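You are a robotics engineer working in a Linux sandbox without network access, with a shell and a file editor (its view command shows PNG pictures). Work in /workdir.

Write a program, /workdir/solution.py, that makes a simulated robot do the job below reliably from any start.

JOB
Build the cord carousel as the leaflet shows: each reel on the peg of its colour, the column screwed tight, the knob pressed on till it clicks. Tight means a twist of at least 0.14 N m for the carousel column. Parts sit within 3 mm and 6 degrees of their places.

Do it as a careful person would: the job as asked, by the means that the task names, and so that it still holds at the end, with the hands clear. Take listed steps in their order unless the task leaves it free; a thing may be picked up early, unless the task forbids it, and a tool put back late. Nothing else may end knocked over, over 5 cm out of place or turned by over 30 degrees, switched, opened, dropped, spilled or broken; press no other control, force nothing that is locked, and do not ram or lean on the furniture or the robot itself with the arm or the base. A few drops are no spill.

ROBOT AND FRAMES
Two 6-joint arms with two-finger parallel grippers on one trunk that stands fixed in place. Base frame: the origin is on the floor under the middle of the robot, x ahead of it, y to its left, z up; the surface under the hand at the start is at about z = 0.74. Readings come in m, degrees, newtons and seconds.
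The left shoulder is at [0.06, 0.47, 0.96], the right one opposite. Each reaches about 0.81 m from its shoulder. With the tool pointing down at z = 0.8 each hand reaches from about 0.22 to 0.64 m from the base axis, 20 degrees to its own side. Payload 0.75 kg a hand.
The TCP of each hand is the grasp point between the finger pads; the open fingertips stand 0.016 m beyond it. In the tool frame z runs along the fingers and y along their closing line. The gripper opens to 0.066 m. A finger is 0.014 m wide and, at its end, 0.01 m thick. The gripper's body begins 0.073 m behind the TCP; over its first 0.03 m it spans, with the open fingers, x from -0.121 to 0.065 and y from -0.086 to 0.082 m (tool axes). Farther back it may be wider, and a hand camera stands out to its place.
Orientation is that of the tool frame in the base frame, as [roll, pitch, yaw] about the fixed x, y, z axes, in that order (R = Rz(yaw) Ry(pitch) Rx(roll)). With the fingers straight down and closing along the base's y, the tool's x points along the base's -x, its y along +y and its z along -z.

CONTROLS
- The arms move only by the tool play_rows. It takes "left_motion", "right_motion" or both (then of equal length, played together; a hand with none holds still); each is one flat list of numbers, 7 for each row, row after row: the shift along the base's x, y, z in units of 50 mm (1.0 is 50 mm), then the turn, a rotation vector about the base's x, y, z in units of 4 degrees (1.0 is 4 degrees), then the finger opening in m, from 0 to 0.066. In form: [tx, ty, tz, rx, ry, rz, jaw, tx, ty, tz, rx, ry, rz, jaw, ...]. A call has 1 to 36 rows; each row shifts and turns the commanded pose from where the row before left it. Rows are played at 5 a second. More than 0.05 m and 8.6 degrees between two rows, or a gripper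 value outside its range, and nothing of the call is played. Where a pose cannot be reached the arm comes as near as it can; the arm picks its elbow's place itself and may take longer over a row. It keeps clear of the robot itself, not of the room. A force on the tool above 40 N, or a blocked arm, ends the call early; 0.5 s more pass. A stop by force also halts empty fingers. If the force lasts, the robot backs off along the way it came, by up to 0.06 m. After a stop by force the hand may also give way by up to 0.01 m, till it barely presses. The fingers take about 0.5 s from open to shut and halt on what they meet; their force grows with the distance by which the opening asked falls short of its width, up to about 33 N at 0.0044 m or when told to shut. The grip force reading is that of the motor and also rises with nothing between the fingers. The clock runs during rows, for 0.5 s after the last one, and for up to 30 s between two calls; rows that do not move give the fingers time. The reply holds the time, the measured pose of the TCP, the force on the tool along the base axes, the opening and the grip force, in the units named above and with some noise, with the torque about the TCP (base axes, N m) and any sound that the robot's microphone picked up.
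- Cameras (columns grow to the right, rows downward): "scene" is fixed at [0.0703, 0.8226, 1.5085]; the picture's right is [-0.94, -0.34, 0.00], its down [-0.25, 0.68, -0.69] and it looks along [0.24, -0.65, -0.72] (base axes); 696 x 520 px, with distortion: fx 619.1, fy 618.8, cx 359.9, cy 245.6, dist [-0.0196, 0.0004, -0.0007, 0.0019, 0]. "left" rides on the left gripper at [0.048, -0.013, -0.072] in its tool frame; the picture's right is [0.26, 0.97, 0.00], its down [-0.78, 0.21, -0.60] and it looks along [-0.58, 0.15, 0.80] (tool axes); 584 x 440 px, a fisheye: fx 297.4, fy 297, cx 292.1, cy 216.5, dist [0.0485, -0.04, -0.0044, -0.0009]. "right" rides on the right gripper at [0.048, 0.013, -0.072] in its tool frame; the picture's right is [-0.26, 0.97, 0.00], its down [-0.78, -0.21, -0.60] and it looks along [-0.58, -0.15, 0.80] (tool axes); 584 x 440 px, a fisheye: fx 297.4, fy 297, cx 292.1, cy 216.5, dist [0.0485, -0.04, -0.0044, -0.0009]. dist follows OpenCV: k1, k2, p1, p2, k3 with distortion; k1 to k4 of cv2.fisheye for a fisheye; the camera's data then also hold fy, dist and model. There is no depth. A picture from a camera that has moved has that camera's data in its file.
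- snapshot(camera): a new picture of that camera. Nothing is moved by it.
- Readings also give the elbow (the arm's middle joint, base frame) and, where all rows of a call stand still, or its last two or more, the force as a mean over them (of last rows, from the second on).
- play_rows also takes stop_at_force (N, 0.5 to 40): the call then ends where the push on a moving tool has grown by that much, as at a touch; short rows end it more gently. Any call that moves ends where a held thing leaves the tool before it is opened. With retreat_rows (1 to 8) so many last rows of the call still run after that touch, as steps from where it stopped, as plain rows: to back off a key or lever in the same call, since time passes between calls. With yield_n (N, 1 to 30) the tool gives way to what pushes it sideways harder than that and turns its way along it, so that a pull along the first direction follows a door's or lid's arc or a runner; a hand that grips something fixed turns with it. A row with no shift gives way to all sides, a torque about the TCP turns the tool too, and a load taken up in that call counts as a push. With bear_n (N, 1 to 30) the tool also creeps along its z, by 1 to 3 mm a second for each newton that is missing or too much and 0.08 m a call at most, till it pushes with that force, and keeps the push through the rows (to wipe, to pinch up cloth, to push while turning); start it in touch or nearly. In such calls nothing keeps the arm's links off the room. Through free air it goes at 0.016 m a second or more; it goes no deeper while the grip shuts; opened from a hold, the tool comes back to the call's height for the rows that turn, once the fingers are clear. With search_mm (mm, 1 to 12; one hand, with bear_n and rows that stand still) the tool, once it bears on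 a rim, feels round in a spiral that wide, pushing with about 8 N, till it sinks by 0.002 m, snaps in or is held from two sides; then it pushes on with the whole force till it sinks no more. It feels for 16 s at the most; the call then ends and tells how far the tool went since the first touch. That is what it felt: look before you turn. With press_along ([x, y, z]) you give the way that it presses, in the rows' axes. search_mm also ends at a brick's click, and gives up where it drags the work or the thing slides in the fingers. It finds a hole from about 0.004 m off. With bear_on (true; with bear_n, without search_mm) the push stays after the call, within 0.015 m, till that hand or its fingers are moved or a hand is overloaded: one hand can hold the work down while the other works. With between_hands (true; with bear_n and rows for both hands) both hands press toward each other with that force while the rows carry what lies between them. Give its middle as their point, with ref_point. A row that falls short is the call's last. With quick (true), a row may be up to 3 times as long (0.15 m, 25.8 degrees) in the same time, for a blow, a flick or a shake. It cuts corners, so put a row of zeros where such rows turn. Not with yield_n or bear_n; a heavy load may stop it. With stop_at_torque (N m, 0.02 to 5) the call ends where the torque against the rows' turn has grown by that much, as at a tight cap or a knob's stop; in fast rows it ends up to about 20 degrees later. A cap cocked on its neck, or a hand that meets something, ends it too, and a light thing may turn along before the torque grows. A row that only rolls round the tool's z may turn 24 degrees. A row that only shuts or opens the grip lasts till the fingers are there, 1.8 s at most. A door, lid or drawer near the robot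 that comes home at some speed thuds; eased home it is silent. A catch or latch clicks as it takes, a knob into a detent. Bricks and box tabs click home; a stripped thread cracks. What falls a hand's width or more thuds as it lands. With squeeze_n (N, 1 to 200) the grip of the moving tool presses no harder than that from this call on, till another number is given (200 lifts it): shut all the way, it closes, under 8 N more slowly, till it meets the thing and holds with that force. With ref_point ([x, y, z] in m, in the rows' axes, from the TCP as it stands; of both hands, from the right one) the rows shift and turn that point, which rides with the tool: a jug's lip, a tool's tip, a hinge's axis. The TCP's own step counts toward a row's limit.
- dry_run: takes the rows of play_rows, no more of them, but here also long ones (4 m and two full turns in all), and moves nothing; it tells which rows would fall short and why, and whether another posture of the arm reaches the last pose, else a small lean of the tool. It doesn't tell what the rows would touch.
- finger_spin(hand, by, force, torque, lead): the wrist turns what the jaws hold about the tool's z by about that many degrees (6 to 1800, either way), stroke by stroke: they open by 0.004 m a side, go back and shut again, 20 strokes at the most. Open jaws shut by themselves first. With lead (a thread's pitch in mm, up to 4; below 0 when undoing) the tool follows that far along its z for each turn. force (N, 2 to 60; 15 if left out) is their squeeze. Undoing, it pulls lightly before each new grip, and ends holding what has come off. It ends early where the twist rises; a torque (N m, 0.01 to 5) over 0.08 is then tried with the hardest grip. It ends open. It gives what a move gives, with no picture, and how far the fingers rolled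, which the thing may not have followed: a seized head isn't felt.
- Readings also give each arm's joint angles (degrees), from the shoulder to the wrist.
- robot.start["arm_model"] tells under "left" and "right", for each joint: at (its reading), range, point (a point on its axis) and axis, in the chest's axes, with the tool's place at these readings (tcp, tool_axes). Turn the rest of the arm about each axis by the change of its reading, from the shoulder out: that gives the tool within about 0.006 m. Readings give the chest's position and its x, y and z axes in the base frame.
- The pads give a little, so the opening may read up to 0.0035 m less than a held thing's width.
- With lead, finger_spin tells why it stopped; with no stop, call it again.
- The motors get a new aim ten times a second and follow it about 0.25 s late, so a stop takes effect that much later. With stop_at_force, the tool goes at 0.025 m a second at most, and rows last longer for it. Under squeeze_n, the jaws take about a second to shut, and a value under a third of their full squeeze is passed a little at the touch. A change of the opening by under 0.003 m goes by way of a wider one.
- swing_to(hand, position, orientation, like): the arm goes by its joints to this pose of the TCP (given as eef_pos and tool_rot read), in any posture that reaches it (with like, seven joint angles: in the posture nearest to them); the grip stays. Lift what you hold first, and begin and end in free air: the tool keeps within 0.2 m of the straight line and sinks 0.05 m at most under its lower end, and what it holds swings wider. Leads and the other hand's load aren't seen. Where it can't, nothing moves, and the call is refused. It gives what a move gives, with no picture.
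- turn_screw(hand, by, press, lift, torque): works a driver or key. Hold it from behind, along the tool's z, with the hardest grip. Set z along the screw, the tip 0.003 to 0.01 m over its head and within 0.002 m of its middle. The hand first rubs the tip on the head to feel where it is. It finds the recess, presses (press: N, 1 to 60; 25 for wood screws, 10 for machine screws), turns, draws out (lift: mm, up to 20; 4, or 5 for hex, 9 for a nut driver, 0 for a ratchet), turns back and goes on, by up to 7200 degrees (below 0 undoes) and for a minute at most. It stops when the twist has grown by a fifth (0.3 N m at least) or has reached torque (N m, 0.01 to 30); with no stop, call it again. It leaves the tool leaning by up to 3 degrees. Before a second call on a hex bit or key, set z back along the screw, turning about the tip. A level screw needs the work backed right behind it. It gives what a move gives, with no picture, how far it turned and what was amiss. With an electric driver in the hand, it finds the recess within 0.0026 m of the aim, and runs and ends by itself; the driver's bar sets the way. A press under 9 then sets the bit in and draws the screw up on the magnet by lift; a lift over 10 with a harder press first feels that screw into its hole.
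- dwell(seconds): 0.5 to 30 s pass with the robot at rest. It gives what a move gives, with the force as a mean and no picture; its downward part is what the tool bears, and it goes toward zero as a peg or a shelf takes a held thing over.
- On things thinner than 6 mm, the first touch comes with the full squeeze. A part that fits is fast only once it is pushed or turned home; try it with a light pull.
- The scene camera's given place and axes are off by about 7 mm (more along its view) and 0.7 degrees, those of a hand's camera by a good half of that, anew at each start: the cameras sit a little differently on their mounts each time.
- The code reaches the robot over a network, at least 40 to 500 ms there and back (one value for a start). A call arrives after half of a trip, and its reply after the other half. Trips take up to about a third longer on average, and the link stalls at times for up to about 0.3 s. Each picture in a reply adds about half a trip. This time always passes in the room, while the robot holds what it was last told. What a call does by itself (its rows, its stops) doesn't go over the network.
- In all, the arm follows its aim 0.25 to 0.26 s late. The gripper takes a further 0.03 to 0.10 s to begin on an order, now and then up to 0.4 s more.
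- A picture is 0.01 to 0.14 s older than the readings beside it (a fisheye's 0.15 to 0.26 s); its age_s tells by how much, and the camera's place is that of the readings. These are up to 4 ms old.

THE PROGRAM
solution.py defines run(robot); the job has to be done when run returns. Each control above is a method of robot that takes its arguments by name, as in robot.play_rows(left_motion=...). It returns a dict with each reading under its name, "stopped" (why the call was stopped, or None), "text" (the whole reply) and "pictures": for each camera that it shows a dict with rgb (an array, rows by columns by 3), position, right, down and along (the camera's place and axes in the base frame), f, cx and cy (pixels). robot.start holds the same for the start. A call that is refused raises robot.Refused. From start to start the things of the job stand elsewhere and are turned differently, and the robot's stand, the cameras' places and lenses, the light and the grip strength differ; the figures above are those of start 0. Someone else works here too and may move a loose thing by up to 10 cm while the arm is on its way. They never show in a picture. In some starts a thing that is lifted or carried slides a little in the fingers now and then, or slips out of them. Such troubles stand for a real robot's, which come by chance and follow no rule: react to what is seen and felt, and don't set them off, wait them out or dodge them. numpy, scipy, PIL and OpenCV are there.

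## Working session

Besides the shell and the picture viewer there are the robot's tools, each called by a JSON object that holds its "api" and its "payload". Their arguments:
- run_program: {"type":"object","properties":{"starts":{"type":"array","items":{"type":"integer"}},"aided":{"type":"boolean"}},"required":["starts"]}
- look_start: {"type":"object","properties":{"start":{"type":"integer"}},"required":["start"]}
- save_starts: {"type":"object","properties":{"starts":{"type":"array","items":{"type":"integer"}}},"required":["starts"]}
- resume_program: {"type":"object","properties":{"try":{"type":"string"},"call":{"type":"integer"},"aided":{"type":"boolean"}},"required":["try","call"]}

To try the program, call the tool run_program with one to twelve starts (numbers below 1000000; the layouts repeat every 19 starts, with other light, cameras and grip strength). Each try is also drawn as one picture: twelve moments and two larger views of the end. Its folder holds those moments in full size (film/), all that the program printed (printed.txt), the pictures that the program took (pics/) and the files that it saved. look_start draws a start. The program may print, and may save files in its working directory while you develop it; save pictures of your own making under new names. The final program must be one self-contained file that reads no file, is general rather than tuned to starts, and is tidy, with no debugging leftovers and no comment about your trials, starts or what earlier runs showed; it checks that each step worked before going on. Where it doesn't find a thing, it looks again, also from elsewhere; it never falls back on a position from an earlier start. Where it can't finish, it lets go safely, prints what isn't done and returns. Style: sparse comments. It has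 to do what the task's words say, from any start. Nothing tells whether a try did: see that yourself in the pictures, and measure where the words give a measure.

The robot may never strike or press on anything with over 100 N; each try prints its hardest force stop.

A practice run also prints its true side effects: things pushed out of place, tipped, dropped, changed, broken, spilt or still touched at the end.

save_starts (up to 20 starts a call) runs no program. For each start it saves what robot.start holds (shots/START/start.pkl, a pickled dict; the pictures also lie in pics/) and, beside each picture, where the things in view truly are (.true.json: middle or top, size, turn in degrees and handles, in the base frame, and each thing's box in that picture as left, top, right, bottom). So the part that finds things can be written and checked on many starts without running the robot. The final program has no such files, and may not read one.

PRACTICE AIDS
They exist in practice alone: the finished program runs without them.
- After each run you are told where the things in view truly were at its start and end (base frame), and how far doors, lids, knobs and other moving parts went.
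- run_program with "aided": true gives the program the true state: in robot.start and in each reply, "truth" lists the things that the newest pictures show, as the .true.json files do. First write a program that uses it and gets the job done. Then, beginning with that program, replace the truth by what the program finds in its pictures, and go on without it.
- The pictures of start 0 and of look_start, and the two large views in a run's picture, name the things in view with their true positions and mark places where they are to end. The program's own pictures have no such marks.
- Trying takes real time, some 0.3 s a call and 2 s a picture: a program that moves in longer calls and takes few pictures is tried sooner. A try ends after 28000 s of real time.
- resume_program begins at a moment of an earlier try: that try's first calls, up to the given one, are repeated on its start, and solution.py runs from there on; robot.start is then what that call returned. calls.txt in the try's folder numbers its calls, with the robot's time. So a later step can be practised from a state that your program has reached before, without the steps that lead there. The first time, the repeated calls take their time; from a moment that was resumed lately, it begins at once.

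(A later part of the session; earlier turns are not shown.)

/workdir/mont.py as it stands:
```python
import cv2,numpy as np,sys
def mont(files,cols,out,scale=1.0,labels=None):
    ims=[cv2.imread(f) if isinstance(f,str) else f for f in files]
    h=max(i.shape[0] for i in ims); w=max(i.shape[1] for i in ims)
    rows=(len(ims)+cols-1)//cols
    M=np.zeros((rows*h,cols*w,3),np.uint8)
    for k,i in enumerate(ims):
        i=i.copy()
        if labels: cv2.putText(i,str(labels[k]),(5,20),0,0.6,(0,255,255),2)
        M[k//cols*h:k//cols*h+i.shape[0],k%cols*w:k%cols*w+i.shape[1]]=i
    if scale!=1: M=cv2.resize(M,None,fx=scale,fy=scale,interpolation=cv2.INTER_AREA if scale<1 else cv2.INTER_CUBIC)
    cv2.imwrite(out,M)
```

```bash
cd /workdir; python3 -c "
import cv2,numpy as np
im=cv2.imread('shots/2/pics/000_scene.png')
cv2.imwrite('v/a.png',cv2.resize(im[0:230,320:600],None,fx=5,fy=5,interpolation=cv2.INTER_CUBIC))
"
```

```text
(no output)
```

View /workdir/v/a.png

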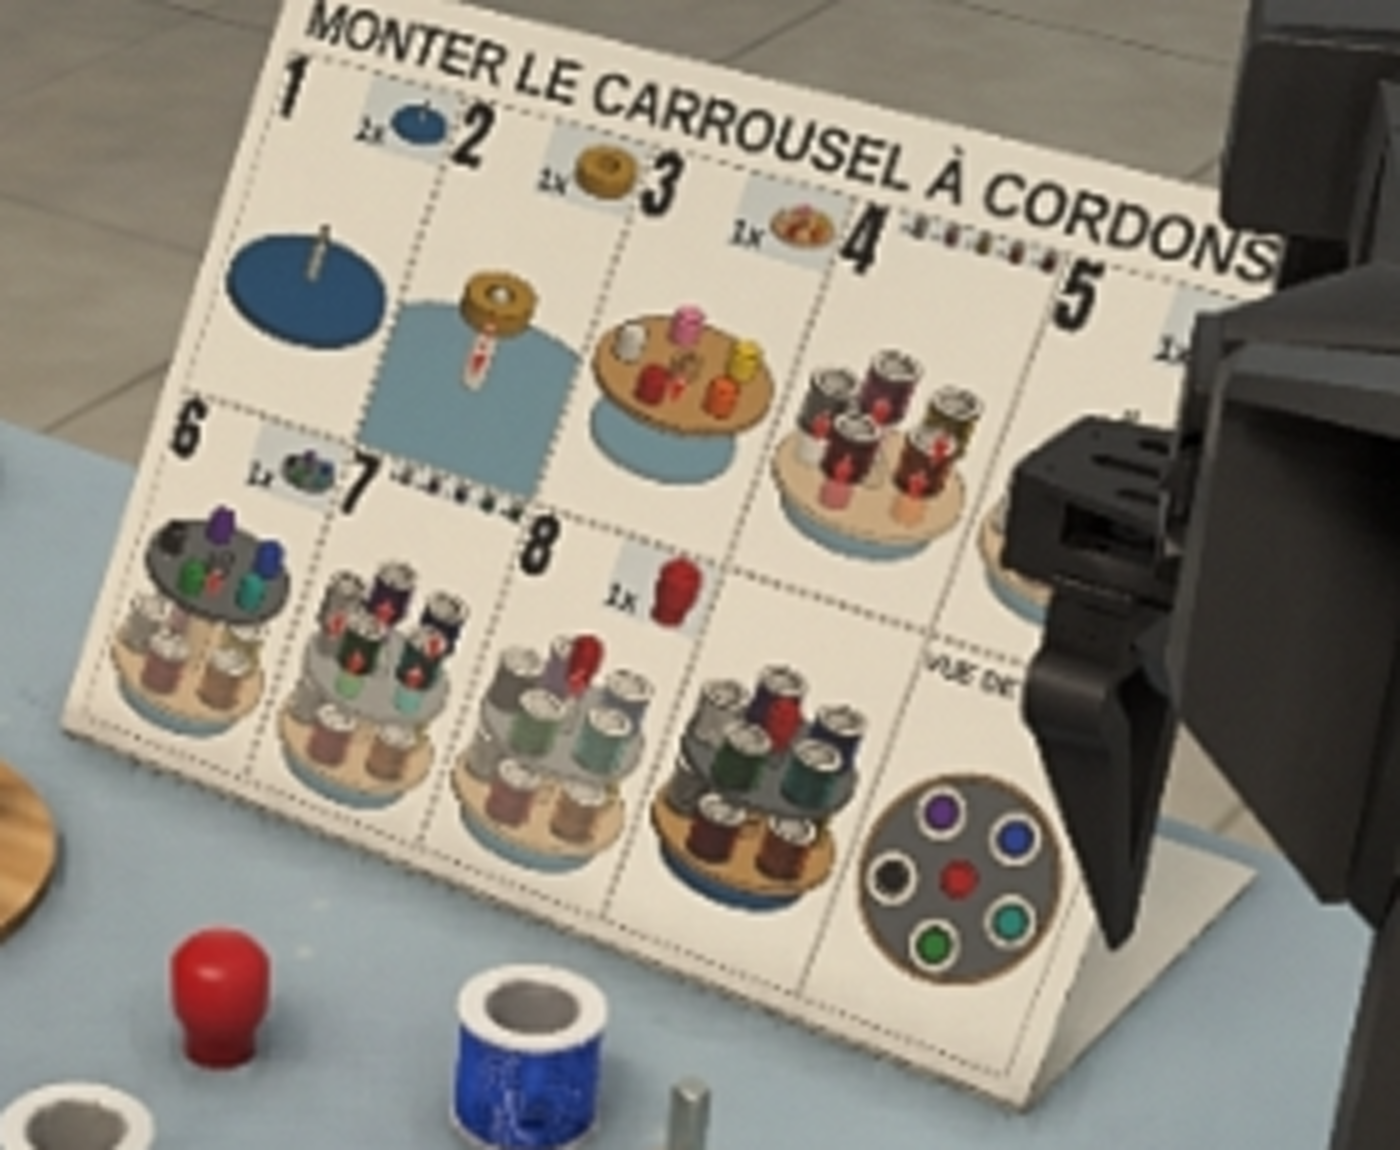

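```bash
cd /workdir; python3 -c "
from mont import *
mont([f'shots/{s}/pics/000_{c}.png' for s,c in [(0,'left'),(0,'right'),(2,'left'),(9,'left'),(14,'right'),(17,'left')]],3,f'v/a.png',1.1)
"; cat shots/0/pics/000_left.true.json | head -c 600
```

```text
{"time_s": 0.0, "things": [{"name": "carousel foot", "centre": [0.386, 0.118, 0.775], "size": [0.156, 0.156, 0.069], "yaw": -91.0, "tilt": 0, "foot_top_z": [0.74, 0.809], "box": [118, 5, 266, 153]}, {"name": "thrust ring", "centre": [0.475, 0.237, 0.745], "size": [0.036, 0.034, 0.01], "yaw": -86.0, "tilt": 0, "foot_top_z": [0.74, 0.75], "box": [267, 155, 296, 185]}, {"name": "large turntable", "centre": [0.496, 0.386, 0.757], "size": [0.192, 0.192, 0.034], "yaw": -86.0, "tilt": 0, "foot_top_z": [0.74, 0.774], "box": [314, 136, 445, 257]}, {"name": "satin cord reel", "centre": [0.257, -0.069, 0
```

View /workdir/v/a.png

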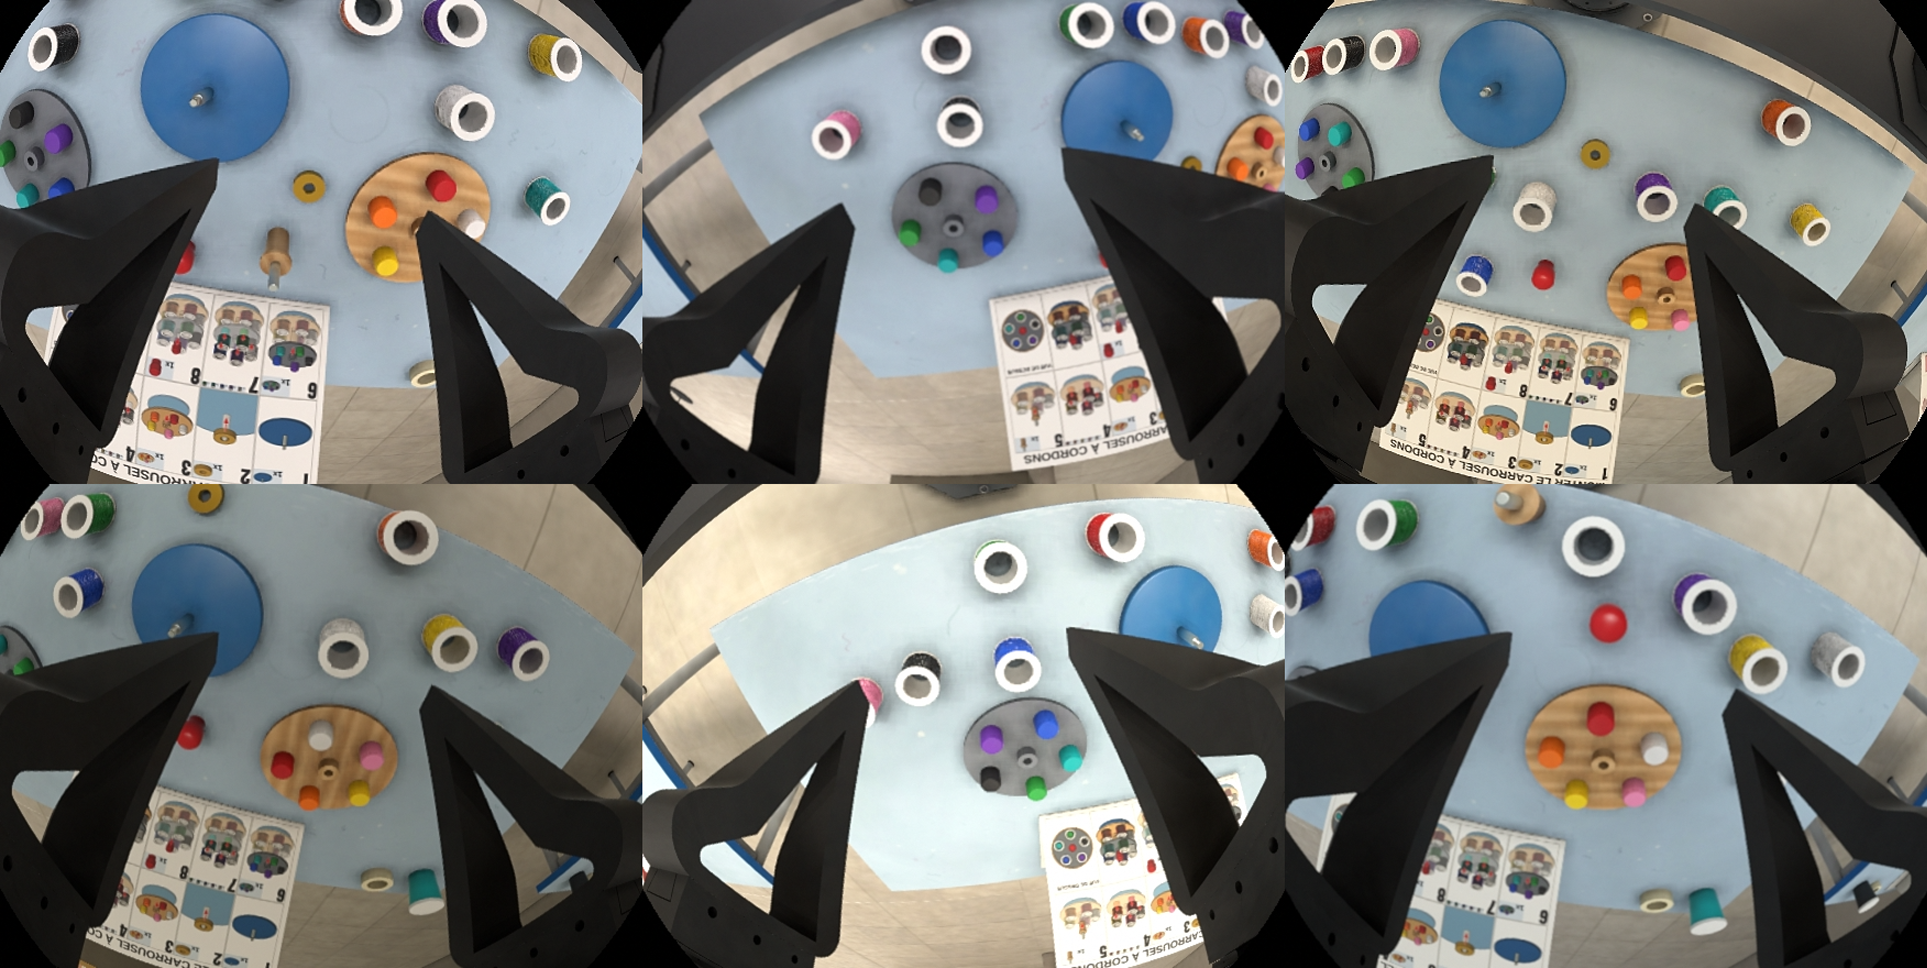

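```bash
cd /workdir; cat > explib.py <<'E'
import numpy as np, pickle, time
from scipy.spatial.transform import Rotation as Rot
DOWN=np.diag([-1.,1,-1])
def rz(a): return Rot.from_euler('z',a,degrees=True).as_matrix()
def ry(a): return Rot.from_euler('y',a,degrees=True).as_matrix()
def rx(a): return Rot.from_euler('x',a,degrees=True).as_matrix()
LOG=[]
class Arm:
    def __init__(s,robot,side):
        s.r=robot; s.side=side; s.last=robot.start
        s.p,s.R=s.read(); s.jaw=0.066
    def read(s):
        return np.array(s.last[s.side+'_eef_pos']),Rot.from_euler('xyz',s.last[s.side+'_tool_rot'],degrees=True).as_matrix()
    def go(s,p,R=None,jaw=None,step=0.04,hold=0,tag='',**kw):
        p=np.array(p,float); R=s.R if R is None else R; jaw=s.jaw if jaw is None else jaw
        d=p-s.p; w=Rot.from_matrix(R@s.R.T).as_rotvec(degrees=True)
        n=int(max(1,np.ceil(np.linalg.norm(d)/step),np.ceil(np.linalg.norm(w)/8)))
        rows=(list(d/n/0.05)+list(w/n/4)+[jaw])*n+([0]*6+[jaw])*hold
        t=time.time()
        s.last=s.r.play_rows(**{s.side+'_motion':[float(x) for x in rows]},**kw)
        s.p,s.R,s.jaw=p,R,jaw
        q,Q=s.read()
        print(tag,s.side,'t',s.last['t'],'err',np.round((q-p)*1000,1),np.round(Rot.from_matrix(Q@R.T).as_rotvec(degrees=True),1),'F',s.last[s.side+'_wrist_force'],'op',s.last[s.side+'_opening'],s.last['stopped'],list(s.last.get('pictures',{})),'%.1f'%(time.time()-t))
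        LOG.append(dict(tag=tag,side=s.side,p=p,R=R,rep=s.last))
        return s.last
    def snap(s,tag='',cam=None):
        t=time.time()
        r=s.r.snapshot(camera=cam or s.side)
        print('snap',tag,list(r['pictures']),'%.1f'%(time.time()-t))
        LOG.append(dict(tag='snap '+tag,side=s.side,p=s.p,R=s.R,rep=r))
        return r
def save(): pickle.dump(LOG,open('log.pkl','wb'))
def truth(robot,name):
    return [np.array(t['centre']) for t in robot.start['truth'] if t['name']==name]
E
cat > e1.py <<'E'
def run(robot):
    print(robot.start.keys()); print(robot.start['truth']); print([a for a in dir(robot) if not a.startswith('_')])
    L=Arm(robot,'left')
    r=L.go([0.40,0.118,0.92],DOWN,tag='foot',hold=2); print(r['text']); print(r.keys())
    r=L.snap('foot'); print(r['text'])
    L.go([0.386,0.118,0.84],tag='foot2',hold=2); L.snap('foot2')
    L.go([0.475,0.237,0.88],tag='ring',hold=2); L.snap('ring')
    L.go([0.465,0.237,0.78],tag='ring2',hold=2); L.snap('ring2')
    L.go([0.475,0.237,0.88])
    L.go([0.496,0.386,0.88],tag='large',hold=2); L.snap('large')
    L.go([0.496,0.386,0.81],tag='large2',hold=2); L.snap('large2')
    L.go([0.496,0.386,0.88])
    L.go([0.345,0.37,0.83],tag='reel',hold=2); L.snap('reel')
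    L.go([0.52,0.215,0.87],tag='col',hold=2); L.snap('col')
    L.go([0.50,0.215,0.81],ry(-30)@DOWN,tag='col2',hold=2); L.snap('col2')
    L.go([0.50,0.215,0.90],DOWN)
    L.go([0.55,0.096,0.90],DOWN)
    L.go([0.55,0.096,0.80],ry(-20)@DOWN,tag='knob',hold=2); L.snap('knob')
    L.go([0.55,0.096,0.92],DOWN)
    for y in (0.0,0.12,0.24):
        L.go([0.60,y,0.93],ry(-20)@DOWN,tag='leaf',hold=2); L.snap('leaf')
    L.go([0.4,0.2,1.0],DOWN)
    save()
E
cat explib.py e1.py > solution.py
```

```text
(no output)
```

{"api": "run_program", "payload": {"starts": [0], "aided": true}}

```text
start 0: the program ran to its end; ended at 46 s after 32 calls; force stops 0; side effects: none; picture: runs/002_start0/film.png
truly, at the start (base frame, m): carousel foot middle [0.386, 0.118, 0.775], turned -91.0 degrees; thrust ring middle [0.475, 0.237, 0.745], turned -86.0 degrees; large turntable middle [0.496, 0.386, 0.757], turned -86.0 degrees; satin cord reel middle [0.257, -0.069, 0.763], turned -79.0 degrees; satin cord reel middle [0.278, 0.247, 0.763], turned -69.0 degrees; satin cord reel middle [0.241, 0.457, 0.763], turned 102.0 degrees; satin cord reel middle [0.314, -0.225, 0.763], turned -141.0 degrees; satin cord reel middle [0.345, 0.37, 0.763], turned 70.0 degrees; small turntable middle [0.486, -0.126, 0.757], turned -5.0 degrees; satin cord reel middle [0.26, 0.082, 0.763], turned -88.0 degrees; satin cord reel middle [0.41, 0.541, 0.763], turned 147.0 degrees; satin cord reel middle [0.261, 0.161, 0.763], turned 89.0 degrees; satin cord reel middle [0.261, 0.327, 0.763], turned 13.0 degrees; satin cord reel middle [0.341, -0.077, 0.763], turned 74.0 degrees; carousel column middle [0.553, 0.215, 0.787], turned -92.0 degrees; carousel knob middle [0.594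, 0.096, 0.761], turned -56.0 degrees
truly, at the end (base frame, m): carousel foot middle [0.386, 0.118, 0.775], turned -91.0 degrees; thrust ring middle [0.475, 0.237, 0.745], turned -86.0 degrees; large turntable middle [0.496, 0.386, 0.757], turned -86.0 degrees; satin cord reel middle [0.257, -0.069, 0.763], turned -79.0 degrees; satin cord reel middle [0.278, 0.247, 0.763], turned -69.0 degrees; satin cord reel middle [0.241, 0.457, 0.763], turned 102.0 degrees; satin cord reel middle [0.314, -0.225, 0.763], turned -141.0 degrees; satin cord reel middle [0.345, 0.37, 0.763], turned 70.0 degrees; small turntable middle [0.486, -0.126, 0.757], turned -5.0 degrees; satin cord reel middle [0.26, 0.082, 0.763], turned -88.0 degrees; satin cord reel middle [0.41, 0.541, 0.763], turned 147.0 degrees; satin cord reel middle [0.261, 0.161, 0.763], turned 89.0 degrees; satin cord reel middle [0.261, 0.327, 0.763], turned 13.0 degrees; satin cord reel middle [0.341, -0.077, 0.763], turned 74.0 degrees; carousel column middle [0.553, 0.215, 0.787], turned -92.0 degrees; carousel knob middle [0.594, 0.096, 0.761], turned -56.0 degrees
text', 't', 'left_eef_pos', 'left_tool_rot', 'left_wrist_force', 'left_mean force', 'left_ft_torque', 'left_opening', 'left_grasp_force', 'left_joint angles', 'left_elbow', 'right_eef_pos', 'right_tool_rot', 'right_wrist_force', 'right_mean force', 'right_ft_torque', 'right_opening', 'right_grasp_force', 'right_joint angles', 'right_elbow', "left joints allow a turn about the tool's z of", 'chest position', 'chest axes', 'truth', 'pictures'])
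snap foot ['left'] 1.4
taken
foot2 left t 4.7 err [0.  0.5 4.6] [-0.3 -0.4 -0. ] F [2.2, -1.1, 4.3] op 0.0661 None [] 1.1
snap foot2 ['left'] 1.3
ring left t 7.6 err [ -6.4   4.5 -13. ] [0.8 1.4 0.1] F [-0.3, 0.3, -6.1] op 0.0661 None [] 0.8
snap ring ['left'] 1.4
ring2 left t 10.2 err [0.3 1.1 3.8] [-0.3 -0.5 -0.1] F [1.1, 0.1, 4.0] op 0.0661 None [] 1.2
snap ring2 ['left'] 1.4
 left t 12.4 err [ -7.    1.8 -14.1] [ 0.7  1.4 -0.2] F [1.8, -0.2, -6.5] op 0.0661 None [] 0.7
large left t 14.6 err [-3.1  1.5 -8.2] [-0.1  1.2  0. ] F [13.2, -2.0, -2.5] op 0.0661 None [] 1.0
snap large ['left'] 1.2
large2 left t 17.0 err [-0.9  1.   3.9] [-0.4 -0.4 -0. ] F [2.3, 0.1, 3.7] op 0.0661 None [] 0.8
snap large2 ['left'] 2.0
 left t 19.0 err [ -6.4   1.8 -11.3] [-0.1  1.6 -0.1] F [0.0, 0.1, -6.5] op 0.0661 None [] 1.0
reel left t 21.1 err [-2.2  1.1  0.8] [-0.1  0.4 -0.1] F [9.2, -2.5, -3.4] op 0.0661 None [] 1.1
snap reel ['left'] 1.3
col left t 24.5 err [-2.9  2.7 -1.1] [-0.2  0.2 -0.1] F [-12.6, 7.5, -0.9] op 0.0661 None [] 1.2
snap col ['left'] 1.7
col2 left t 27.3 err [ -3.3   3.7 -10.6] [ 0.6  0.7 -0.4] F [8.5, -7.5, -6.1] op 0.0661 None [] 1.1
snap col2 ['left'] 1.6
 left t 29.7 err [-3.   2.3 -1.2] [-0.1 -0.4 -0.2] F [-11.0, 6.9, 0.2] op 0.0661 None [] 0.8
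 left t 31.5 err [-11.3  28.   -0.6] [-0.3 -0.5 -0.3] F [-10.6, 8.3, 0.3] op 0.0661 None [] 1.1
knob left t 33.6 err [-14.5  30.7 -14. ] [0.5 0.8 0.1] F [13.4, -11.6, -4.3] op 0.0661 None [] 0.9
snap knob ['left'] 1.4
 left t 36.0 err [-13.4  27.1  -5.8] [-0.3 -1.2 -0.2] F [-7.5, 4.4, 0.6] op 0.0661 None [] 0.7
leaf left t 37.1 err [-63.5 123.7 -17.5] [ 0.1 18.9 -0.1] F [-6.4, 5.2, 1.1] op 0.0661 None [] 1.0
snap leaf ['left'] 1.5
leaf left t 40.0 err [-61.1 122.6 -23.6] [ 0.1 19.2  0.2] F [15.7, -7.2, -0.3] op 0.0661 None [] 0.9
snap leaf ['left'] 1.4
leaf left t 42.8 err [-63.7 123.1 -24.1] [-0.1 19.9  0.2] F [16.1, -3.4, -1.0] op 0.0661 None [] 0.9
snap leaf ['left'] 1.6
 left t 45.7 err [-58.1 121.6 -14.9] [-0.1 18.3  0. ] F [10.3, -3.3, -0.1] op 0.0661 None [] 0.9
```

```bash
cd /workdir; ls runs/002_start0 runs/002_start0/pics; cut -c1-700 runs/002_start0/printed.txt | head -50; cat runs/002_start0/calls.txt | cut -c1-300| head -40; python3 -c "
import pickle
L=pickle.load(open('runs/002_start0/log.pkl','rb'))
for l in L:
    if l['tag'] in('leaf','knob'): print(l['rep']['text'][:1500]);print()
" | head -70
```

```text
runs/002_start0:
calls.txt
film
film.png
log.pkl
pics
printed.txt
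solution.py

runs/002_start0/pics:
000_left.json
000_left.png
000_right.json
000_right.png
000_scene.json
000_scene.png
002_left.json
002_left.png
004_left.json
004_left.png
007_left.json
007_left.png
009_left.json
009_left.png
013_left.json
013_left.png
015_left.json
015_left.png
019_left.json
019_left.png
022_left.json
022_left.png
024_left.json
024_left.png
029_left.json
029_left.png
033_left.json
033_left.png
035_left.json
035_left.png
038_left.json
038_left.png
dict_keys(['stopped', 'text', 't', 'left_eef_pos', 'left_tool_rot', 'left_wrist_force', 'left_ft_torque', 'left_opening', 'left_grasp_force', 'left_joint angles', 'left_elbow', 'right_eef_pos', 'right_tool_rot', 'right_wrist_force', 'right_ft_torque', 'right_opening', 'right_grasp_force', 'right_joint angles', 'right_elbow', 'chest position', 'chest axes', 'truth', 'pictures', 'arm_model'])
[{'name': 'carousel foot', 'centre': [0.386, 0.118, 0.775], 'size': [0.156, 0.156, 0.069], 'yaw': -91.0, 'tilt': 0, 'foot_top_z': [0.74, 0.809]}, {'name': 'thrust ring', 'centre': [0.475, 0.237, 0.745], 'size': [0.036, 0.034, 0.01], 'yaw': -86.0, 'tilt': 0, 'foot_top_z': [0.74, 0.75]}, {'name': 'large turntable', 'centre': [0.496, 0.386, 0.757], 'size': [0.192, 0.192, 0.034], 'yaw': -86.0, 'tilt': 0, 'foot_top_z': [0.74, 0.774]}, {'name': 'satin cord reel', 'centre': [0.257, -0.069, 0.763], 'size': [0.049, 0.049, 0.046], 'yaw': -79.0, 'tilt': 0, 'foot_top_z': [0.74, 0.786]}, {'name': 'satin cord reel', 'centre': [0.278, 0.247, 0.763], 'size': [0.049, 0.049, 0.046], 'yaw': -69.0, 'tilt': 0, '
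['Refused', 'start']
foot left t 2.0 err [-3.   2.3  0.6] [ 0.3  0.2 -0.1] F [-8.0, 9.0, -1.4] op 0.0661 None [] 0.8
t: 2.0
left_eef_pos: [0.397, 0.1203, 0.9206]
left_tool_rot: [179.7, -0.2, 179.9]
left_wrist_force: [-8.0, 9.0, -1.4]
left_mean force: [-8.04, 8.06, -1.03]
left_ft_torque: [0.08, 0.19, 0.0]
left_opening: 0.0661
left_grasp_force: 0.0
left_joint angles: [46.1, 28.6, 0.0, 75.7, 0.0, 76.0, 45.9]
left_elbow: [0.1983, 0.3291, 1.1948]
right_eef_pos: [0.2822, -0.0588, 1.0654]
right_tool_rot: [-179.1, -0.5, -179.7]
right_wrist_force: [1.7, 3.5, 3.0]
right_mean force: [1.82, 3.52, 2.77]
right_ft_torque: [-0.27, 0.07, -0.03]
right_opening: 0.0661
right_grasp_force: 0.0
right_joint angles: [61.6, 23.9, 0.0, 55.5, 0.1, 101.6, 61.3]
right_elbow: [0.1449, -0.3166, 1.2139]
left joints allow a turn about the tool's z of: [220.0, -130.0]
chest position: [0.0001, -0.0, 0.9601]
chest axes: [[1.0, 0.0, 0.0], [0.0, 1.0, 0.0], [0.0, 0.0, 1.0]]
dict_keys(['stopped', 'text', 't', 'left_eef_pos', 'left_tool_rot', 'left_wrist_force', 'left_mean force', 'left_ft_torque', 'left_opening', 'left_grasp_force', 'left_joint angles', 'left_elbow', 'right_eef_pos', 'right_tool_rot', 'right_wrist_force', 'right_mean force', 'right_ft_torque', 'right_opening', 'right_grasp_force', 'right_joint angles', 'right_elbow', "left joints allow a turn about the tool's z of", 'chest position', 'chest axes', 'truth', 'pictures'])
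snap foot ['left'] 1.4
taken
foot2 left t 4.7 err [0.  0.5 4.6] [-0.3 -0.4 -0. ] F [2.2, -1.1, 4.3] op 0.0661 None [] 1.1
snap foot2 ['left'] 1.3
ring left t 7.6 err [ -6.4   4.5 -13. ] [0.8 1.4 0.1] F [-0.3, 0.3, -6.1] op 0.0661 None [] 0.8
snap ring ['left'] 1.4
ring2 left t 10.2 err [0.3 1.1 3.8] [-0.3 -0.5 -0.1] F [1.1, 0.1, 4.0] op 0.0661 None [] 1.2
snap ring2 ['left'] 1.4
 left t 12.4 err [ -7.    1.8 -14.1] [ 0.7  1.4 -0.2] F [1.8, -0.2, -6.5] op 0.0661 None [] 0.7
large left t 14.6 err [-3.1  1.5 -8.2] [-0.1  1.2  0. ] F [13.2, -2.0, -2.5] op 0.0661 None [] 1.0
snap large ['left'] 1.2
large2 left t 17.0 err [-0.9  1.   3.9] [-0.4 -0.4 -0. ] F [2.3, 0.1, 3.7] op 0.0661 None [] 0.8
snap large2 ['left'] 2.0
 left t 19.0 err [ -6.4   1.8 -11.3] [-0.1  1.6 -0.1] F [0.0, 0.1, -6.5] op 0.0661 None [] 1.0
reel left t 21.1 err [-2.2  1.1  0.8] [-0.1  0.4 -0.1] F [9.2, -2.5, -3.4] op 0.0661 None [] 1.1
snap reel ['left'] 1.3
col left t 24.5 err [-2.9  2.7 -1.1] [-0.2  0.2 -0.1] F [-12.6, 7.5, -0.9] op 0.0661 None [] 1.2
snap col ['left'] 1.7
col2 left t 27.3 err [ -3.3   3.7 -10.6] [ 0.6  0.7 -0.4] F [8.5, -7.5, -6.1] op 0.0661 None [] 1.1
snap col2 ['left'] 1.6
 left t 29.7 err [-3.   2.3 -1.2] [-0.1 -0.4 -0.2] F [-11.0, 6.9, 0.2] op 0.0661 None [] 0.8
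 left t 31.5 err [-11.3  28.   -0.6] [-0.3 -0.5 -0.3] F [-10.6, 8.3, 0.3] op 0.0661 None [] 1.1
knob left t 33.6 err [-14.5  30.7 -14. ] [0.5 0.8 0.1] F [13.4, -11.6, -4.3] op 0.0661 None [] 0.9
1 2.0 s play_rows
2 2.4 s snapshot
3 4.7 s play_rows
4 5.2 s snapshot
5 7.6 s play_rows
6 8.0 s snapshot
7 10.2 s play_rows
8 10.6 s snapshot
9 12.4 s play_rows
10 14.6 s play_rows
11 15.0 s snapshot
12 17.0 s play_rows
13 17.5 s snapshot
14 19.0 s play_rows
15 21.1 s play_rows
16 21.7 s snapshot
17 24.5 s play_rows
18 24.9 s snapshot
19 27.3 s play_rows
20 27.8 s snapshot
21 29.7 s play_rows
22 31.5 s play_rows
23 33.6 s play_rows
24 34.1 s snapshot
25 36.0 s play_rows
26 37.1 s play_rows
27 37.6 s snapshot
28 40.0 s play_rows
29 40.5 s snapshot
30 42.8 s play_rows
31 43.3 s snapshot
32 45.7 s play_rows
t: 33.6
left_eef_pos: [0.5355, 0.1267, 0.786]
left_tool_rot: [179.5, 19.2, 179.9]
left_wrist_force: [13.4, -11.6, -4.3]
left_mean force: [13.52, -11.21, -6.13]
left_ft_torque: [0.07, 0.19, 0.11]
left_opening: 0.0661
left_grasp_force: 0.1
left_joint angles: [40.1, 49.7, 0.0, 66.8, -16.5, 50.1, 49.2]
left_elbow: [0.2671, 0.2971, 1.1071]
right_eef_pos: [0.2823, -0.0587, 1.0653]
right_tool_rot: [-179.3, -0.5, -179.8]
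right_wrist_force: [-0.3, 0.0, 0.2]
right_mean force: [0.39, 0.79, 0.65]
right_ft_torque: [-0.03, -0.05, 0.02]
right_opening: 0.0661
right_grasp_force: 0.0
right_joint angles: [61.6, 23.9, 0.0, 55.6, 0.1, 101.4, 61.3]
right_elbow: [0.1449, -0.3166, 1.2139]
left joints allow a turn about the tool's z of: [220.0, -120.0]
chest position: [0.0001, -0.0, 0.9601]
chest axes: [[1.0, 0.0, 0.0], [0.0, 1.0, 0.0], [0.0, 0.0, 1.0]]

t: 37.1
left_eef_pos: [0.5365, 0.1237, 0.9125]
left_tool_rot: [179.9, 1.1, 179.9]
left_wrist_force: [-6.4, 5.2, 1.1]
left_ft_torque: [0.08, 0.24, 0.0]
left_opening: 0.0661
left_grasp_force: 0.0
left_joint angles: [36.2, 62.5, 0.0, 14.7, -0.7, 102.0, 35.9]
left_elbow: [0.297, 0.2959, 1.0466]
left hand out of reach, approached as far as the arm can: row 1 (row 1: the arm is stretched; short by 0.034 m and 6.0 degrees)
right_eef_pos: [0.2823, -0.0587, 1.0653]
right_tool_rot: [-179.3, -0.5, -179.8]
right_wrist_force: [1.1, 0.8, 1.0]
right_ft_torque: [-0.04, -0.01, -0.01]
right_opening: 0.0661
right_grasp_force: 0.1
right_joint angles: [61.6, 23.9, 0.0, 55.7, 0.1, 101.4, 61.3]
right_elbow: [0.1449, -0.3166, 1.2139]
left joints allow a turn about the tool's z of: [210.0, -130.0]
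chest position: [0.0001, -0.0, 0.9601]
chest axes: [[1.0, 0.0, 0.0], [0.0, 1.0, 0.0], [0.0, 0.0, 1.0]]

t: 40.0
left_eef_pos: [0.5389, 0.2426, 0.9064]
left_tool_rot: [179.9, 0.8, -179.8]
left_wrist_force: [15.7, -7.2, -0.3]
left_mean force: [15.94, -7.1, -0.45]
left_ft_torque: [0.04, -0.06, 0.0]
left_opening: 0.0661
left_grasp_force: 0.0
left_joint angles: [25.6, 38.3, 0.0, 61.8, -0.4, 79.3, 25.8]
left_elbow: [0.2714, 0.3713, 1.1586]
right_eef_pos: [0.2823, -0.0587, 1.0654]
right_tool_rot: [-179.3, -0.5, -179.8]
right_wrist_force: [0.3, 1.1, 0.1]
right_mean force: [0.19, 0.42, -0.11]
right_ft_torque: [-0.02, 0.01, -0.03]
right_opening: 0.0661
right_grasp_force: 0.1
right_joint angles: [61.6, 23.8, 0.0, 55.7, 0.1, 101.4, 61.3]
right_elbow: [0.1449, -0.3166, 1.2139]
left joints allow a turn about the tool's z of: [200.0, -150.0]
chest position: [0.0001, -0.0, 0.9601]
chest axes: [[1.0, 0.0, 0.0], [0.0, 1.0, 0.0], [0.0, 0.0, 1.0]]

t: 42.8
left_eef_pos: [0.5363, 0.3631, 0.9059]
```

```bash
cd /workdir; python3 -c "
from mont import *
import glob
f=sorted(glob.glob('runs/002_start0/pics/*left.png'))
print(f)
mont(f[1:7],3,f'v/a.png',1.1); mont(f[7:13],3,f'v/b.png',1.1)
"
```

```text
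['runs/002_start0/pics/000_left.png', 'runs/002_start0/pics/002_left.png', 'runs/002_start0/pics/004_left.png', 'runs/002_start0/pics/007_left.png', 'runs/002_start0/pics/009_left.png', 'runs/002_start0/pics/013_left.png', 'runs/002_start0/pics/015_left.png', 'runs/002_start0/pics/019_left.png', 'runs/002_start0/pics/022_left.png', 'runs/002_start0/pics/024_left.png', 'runs/002_start0/pics/029_left.png', 'runs/002_start0/pics/033_left.png', 'runs/002_start0/pics/035_left.png', 'runs/002_start0/pics/038_left.png']
```

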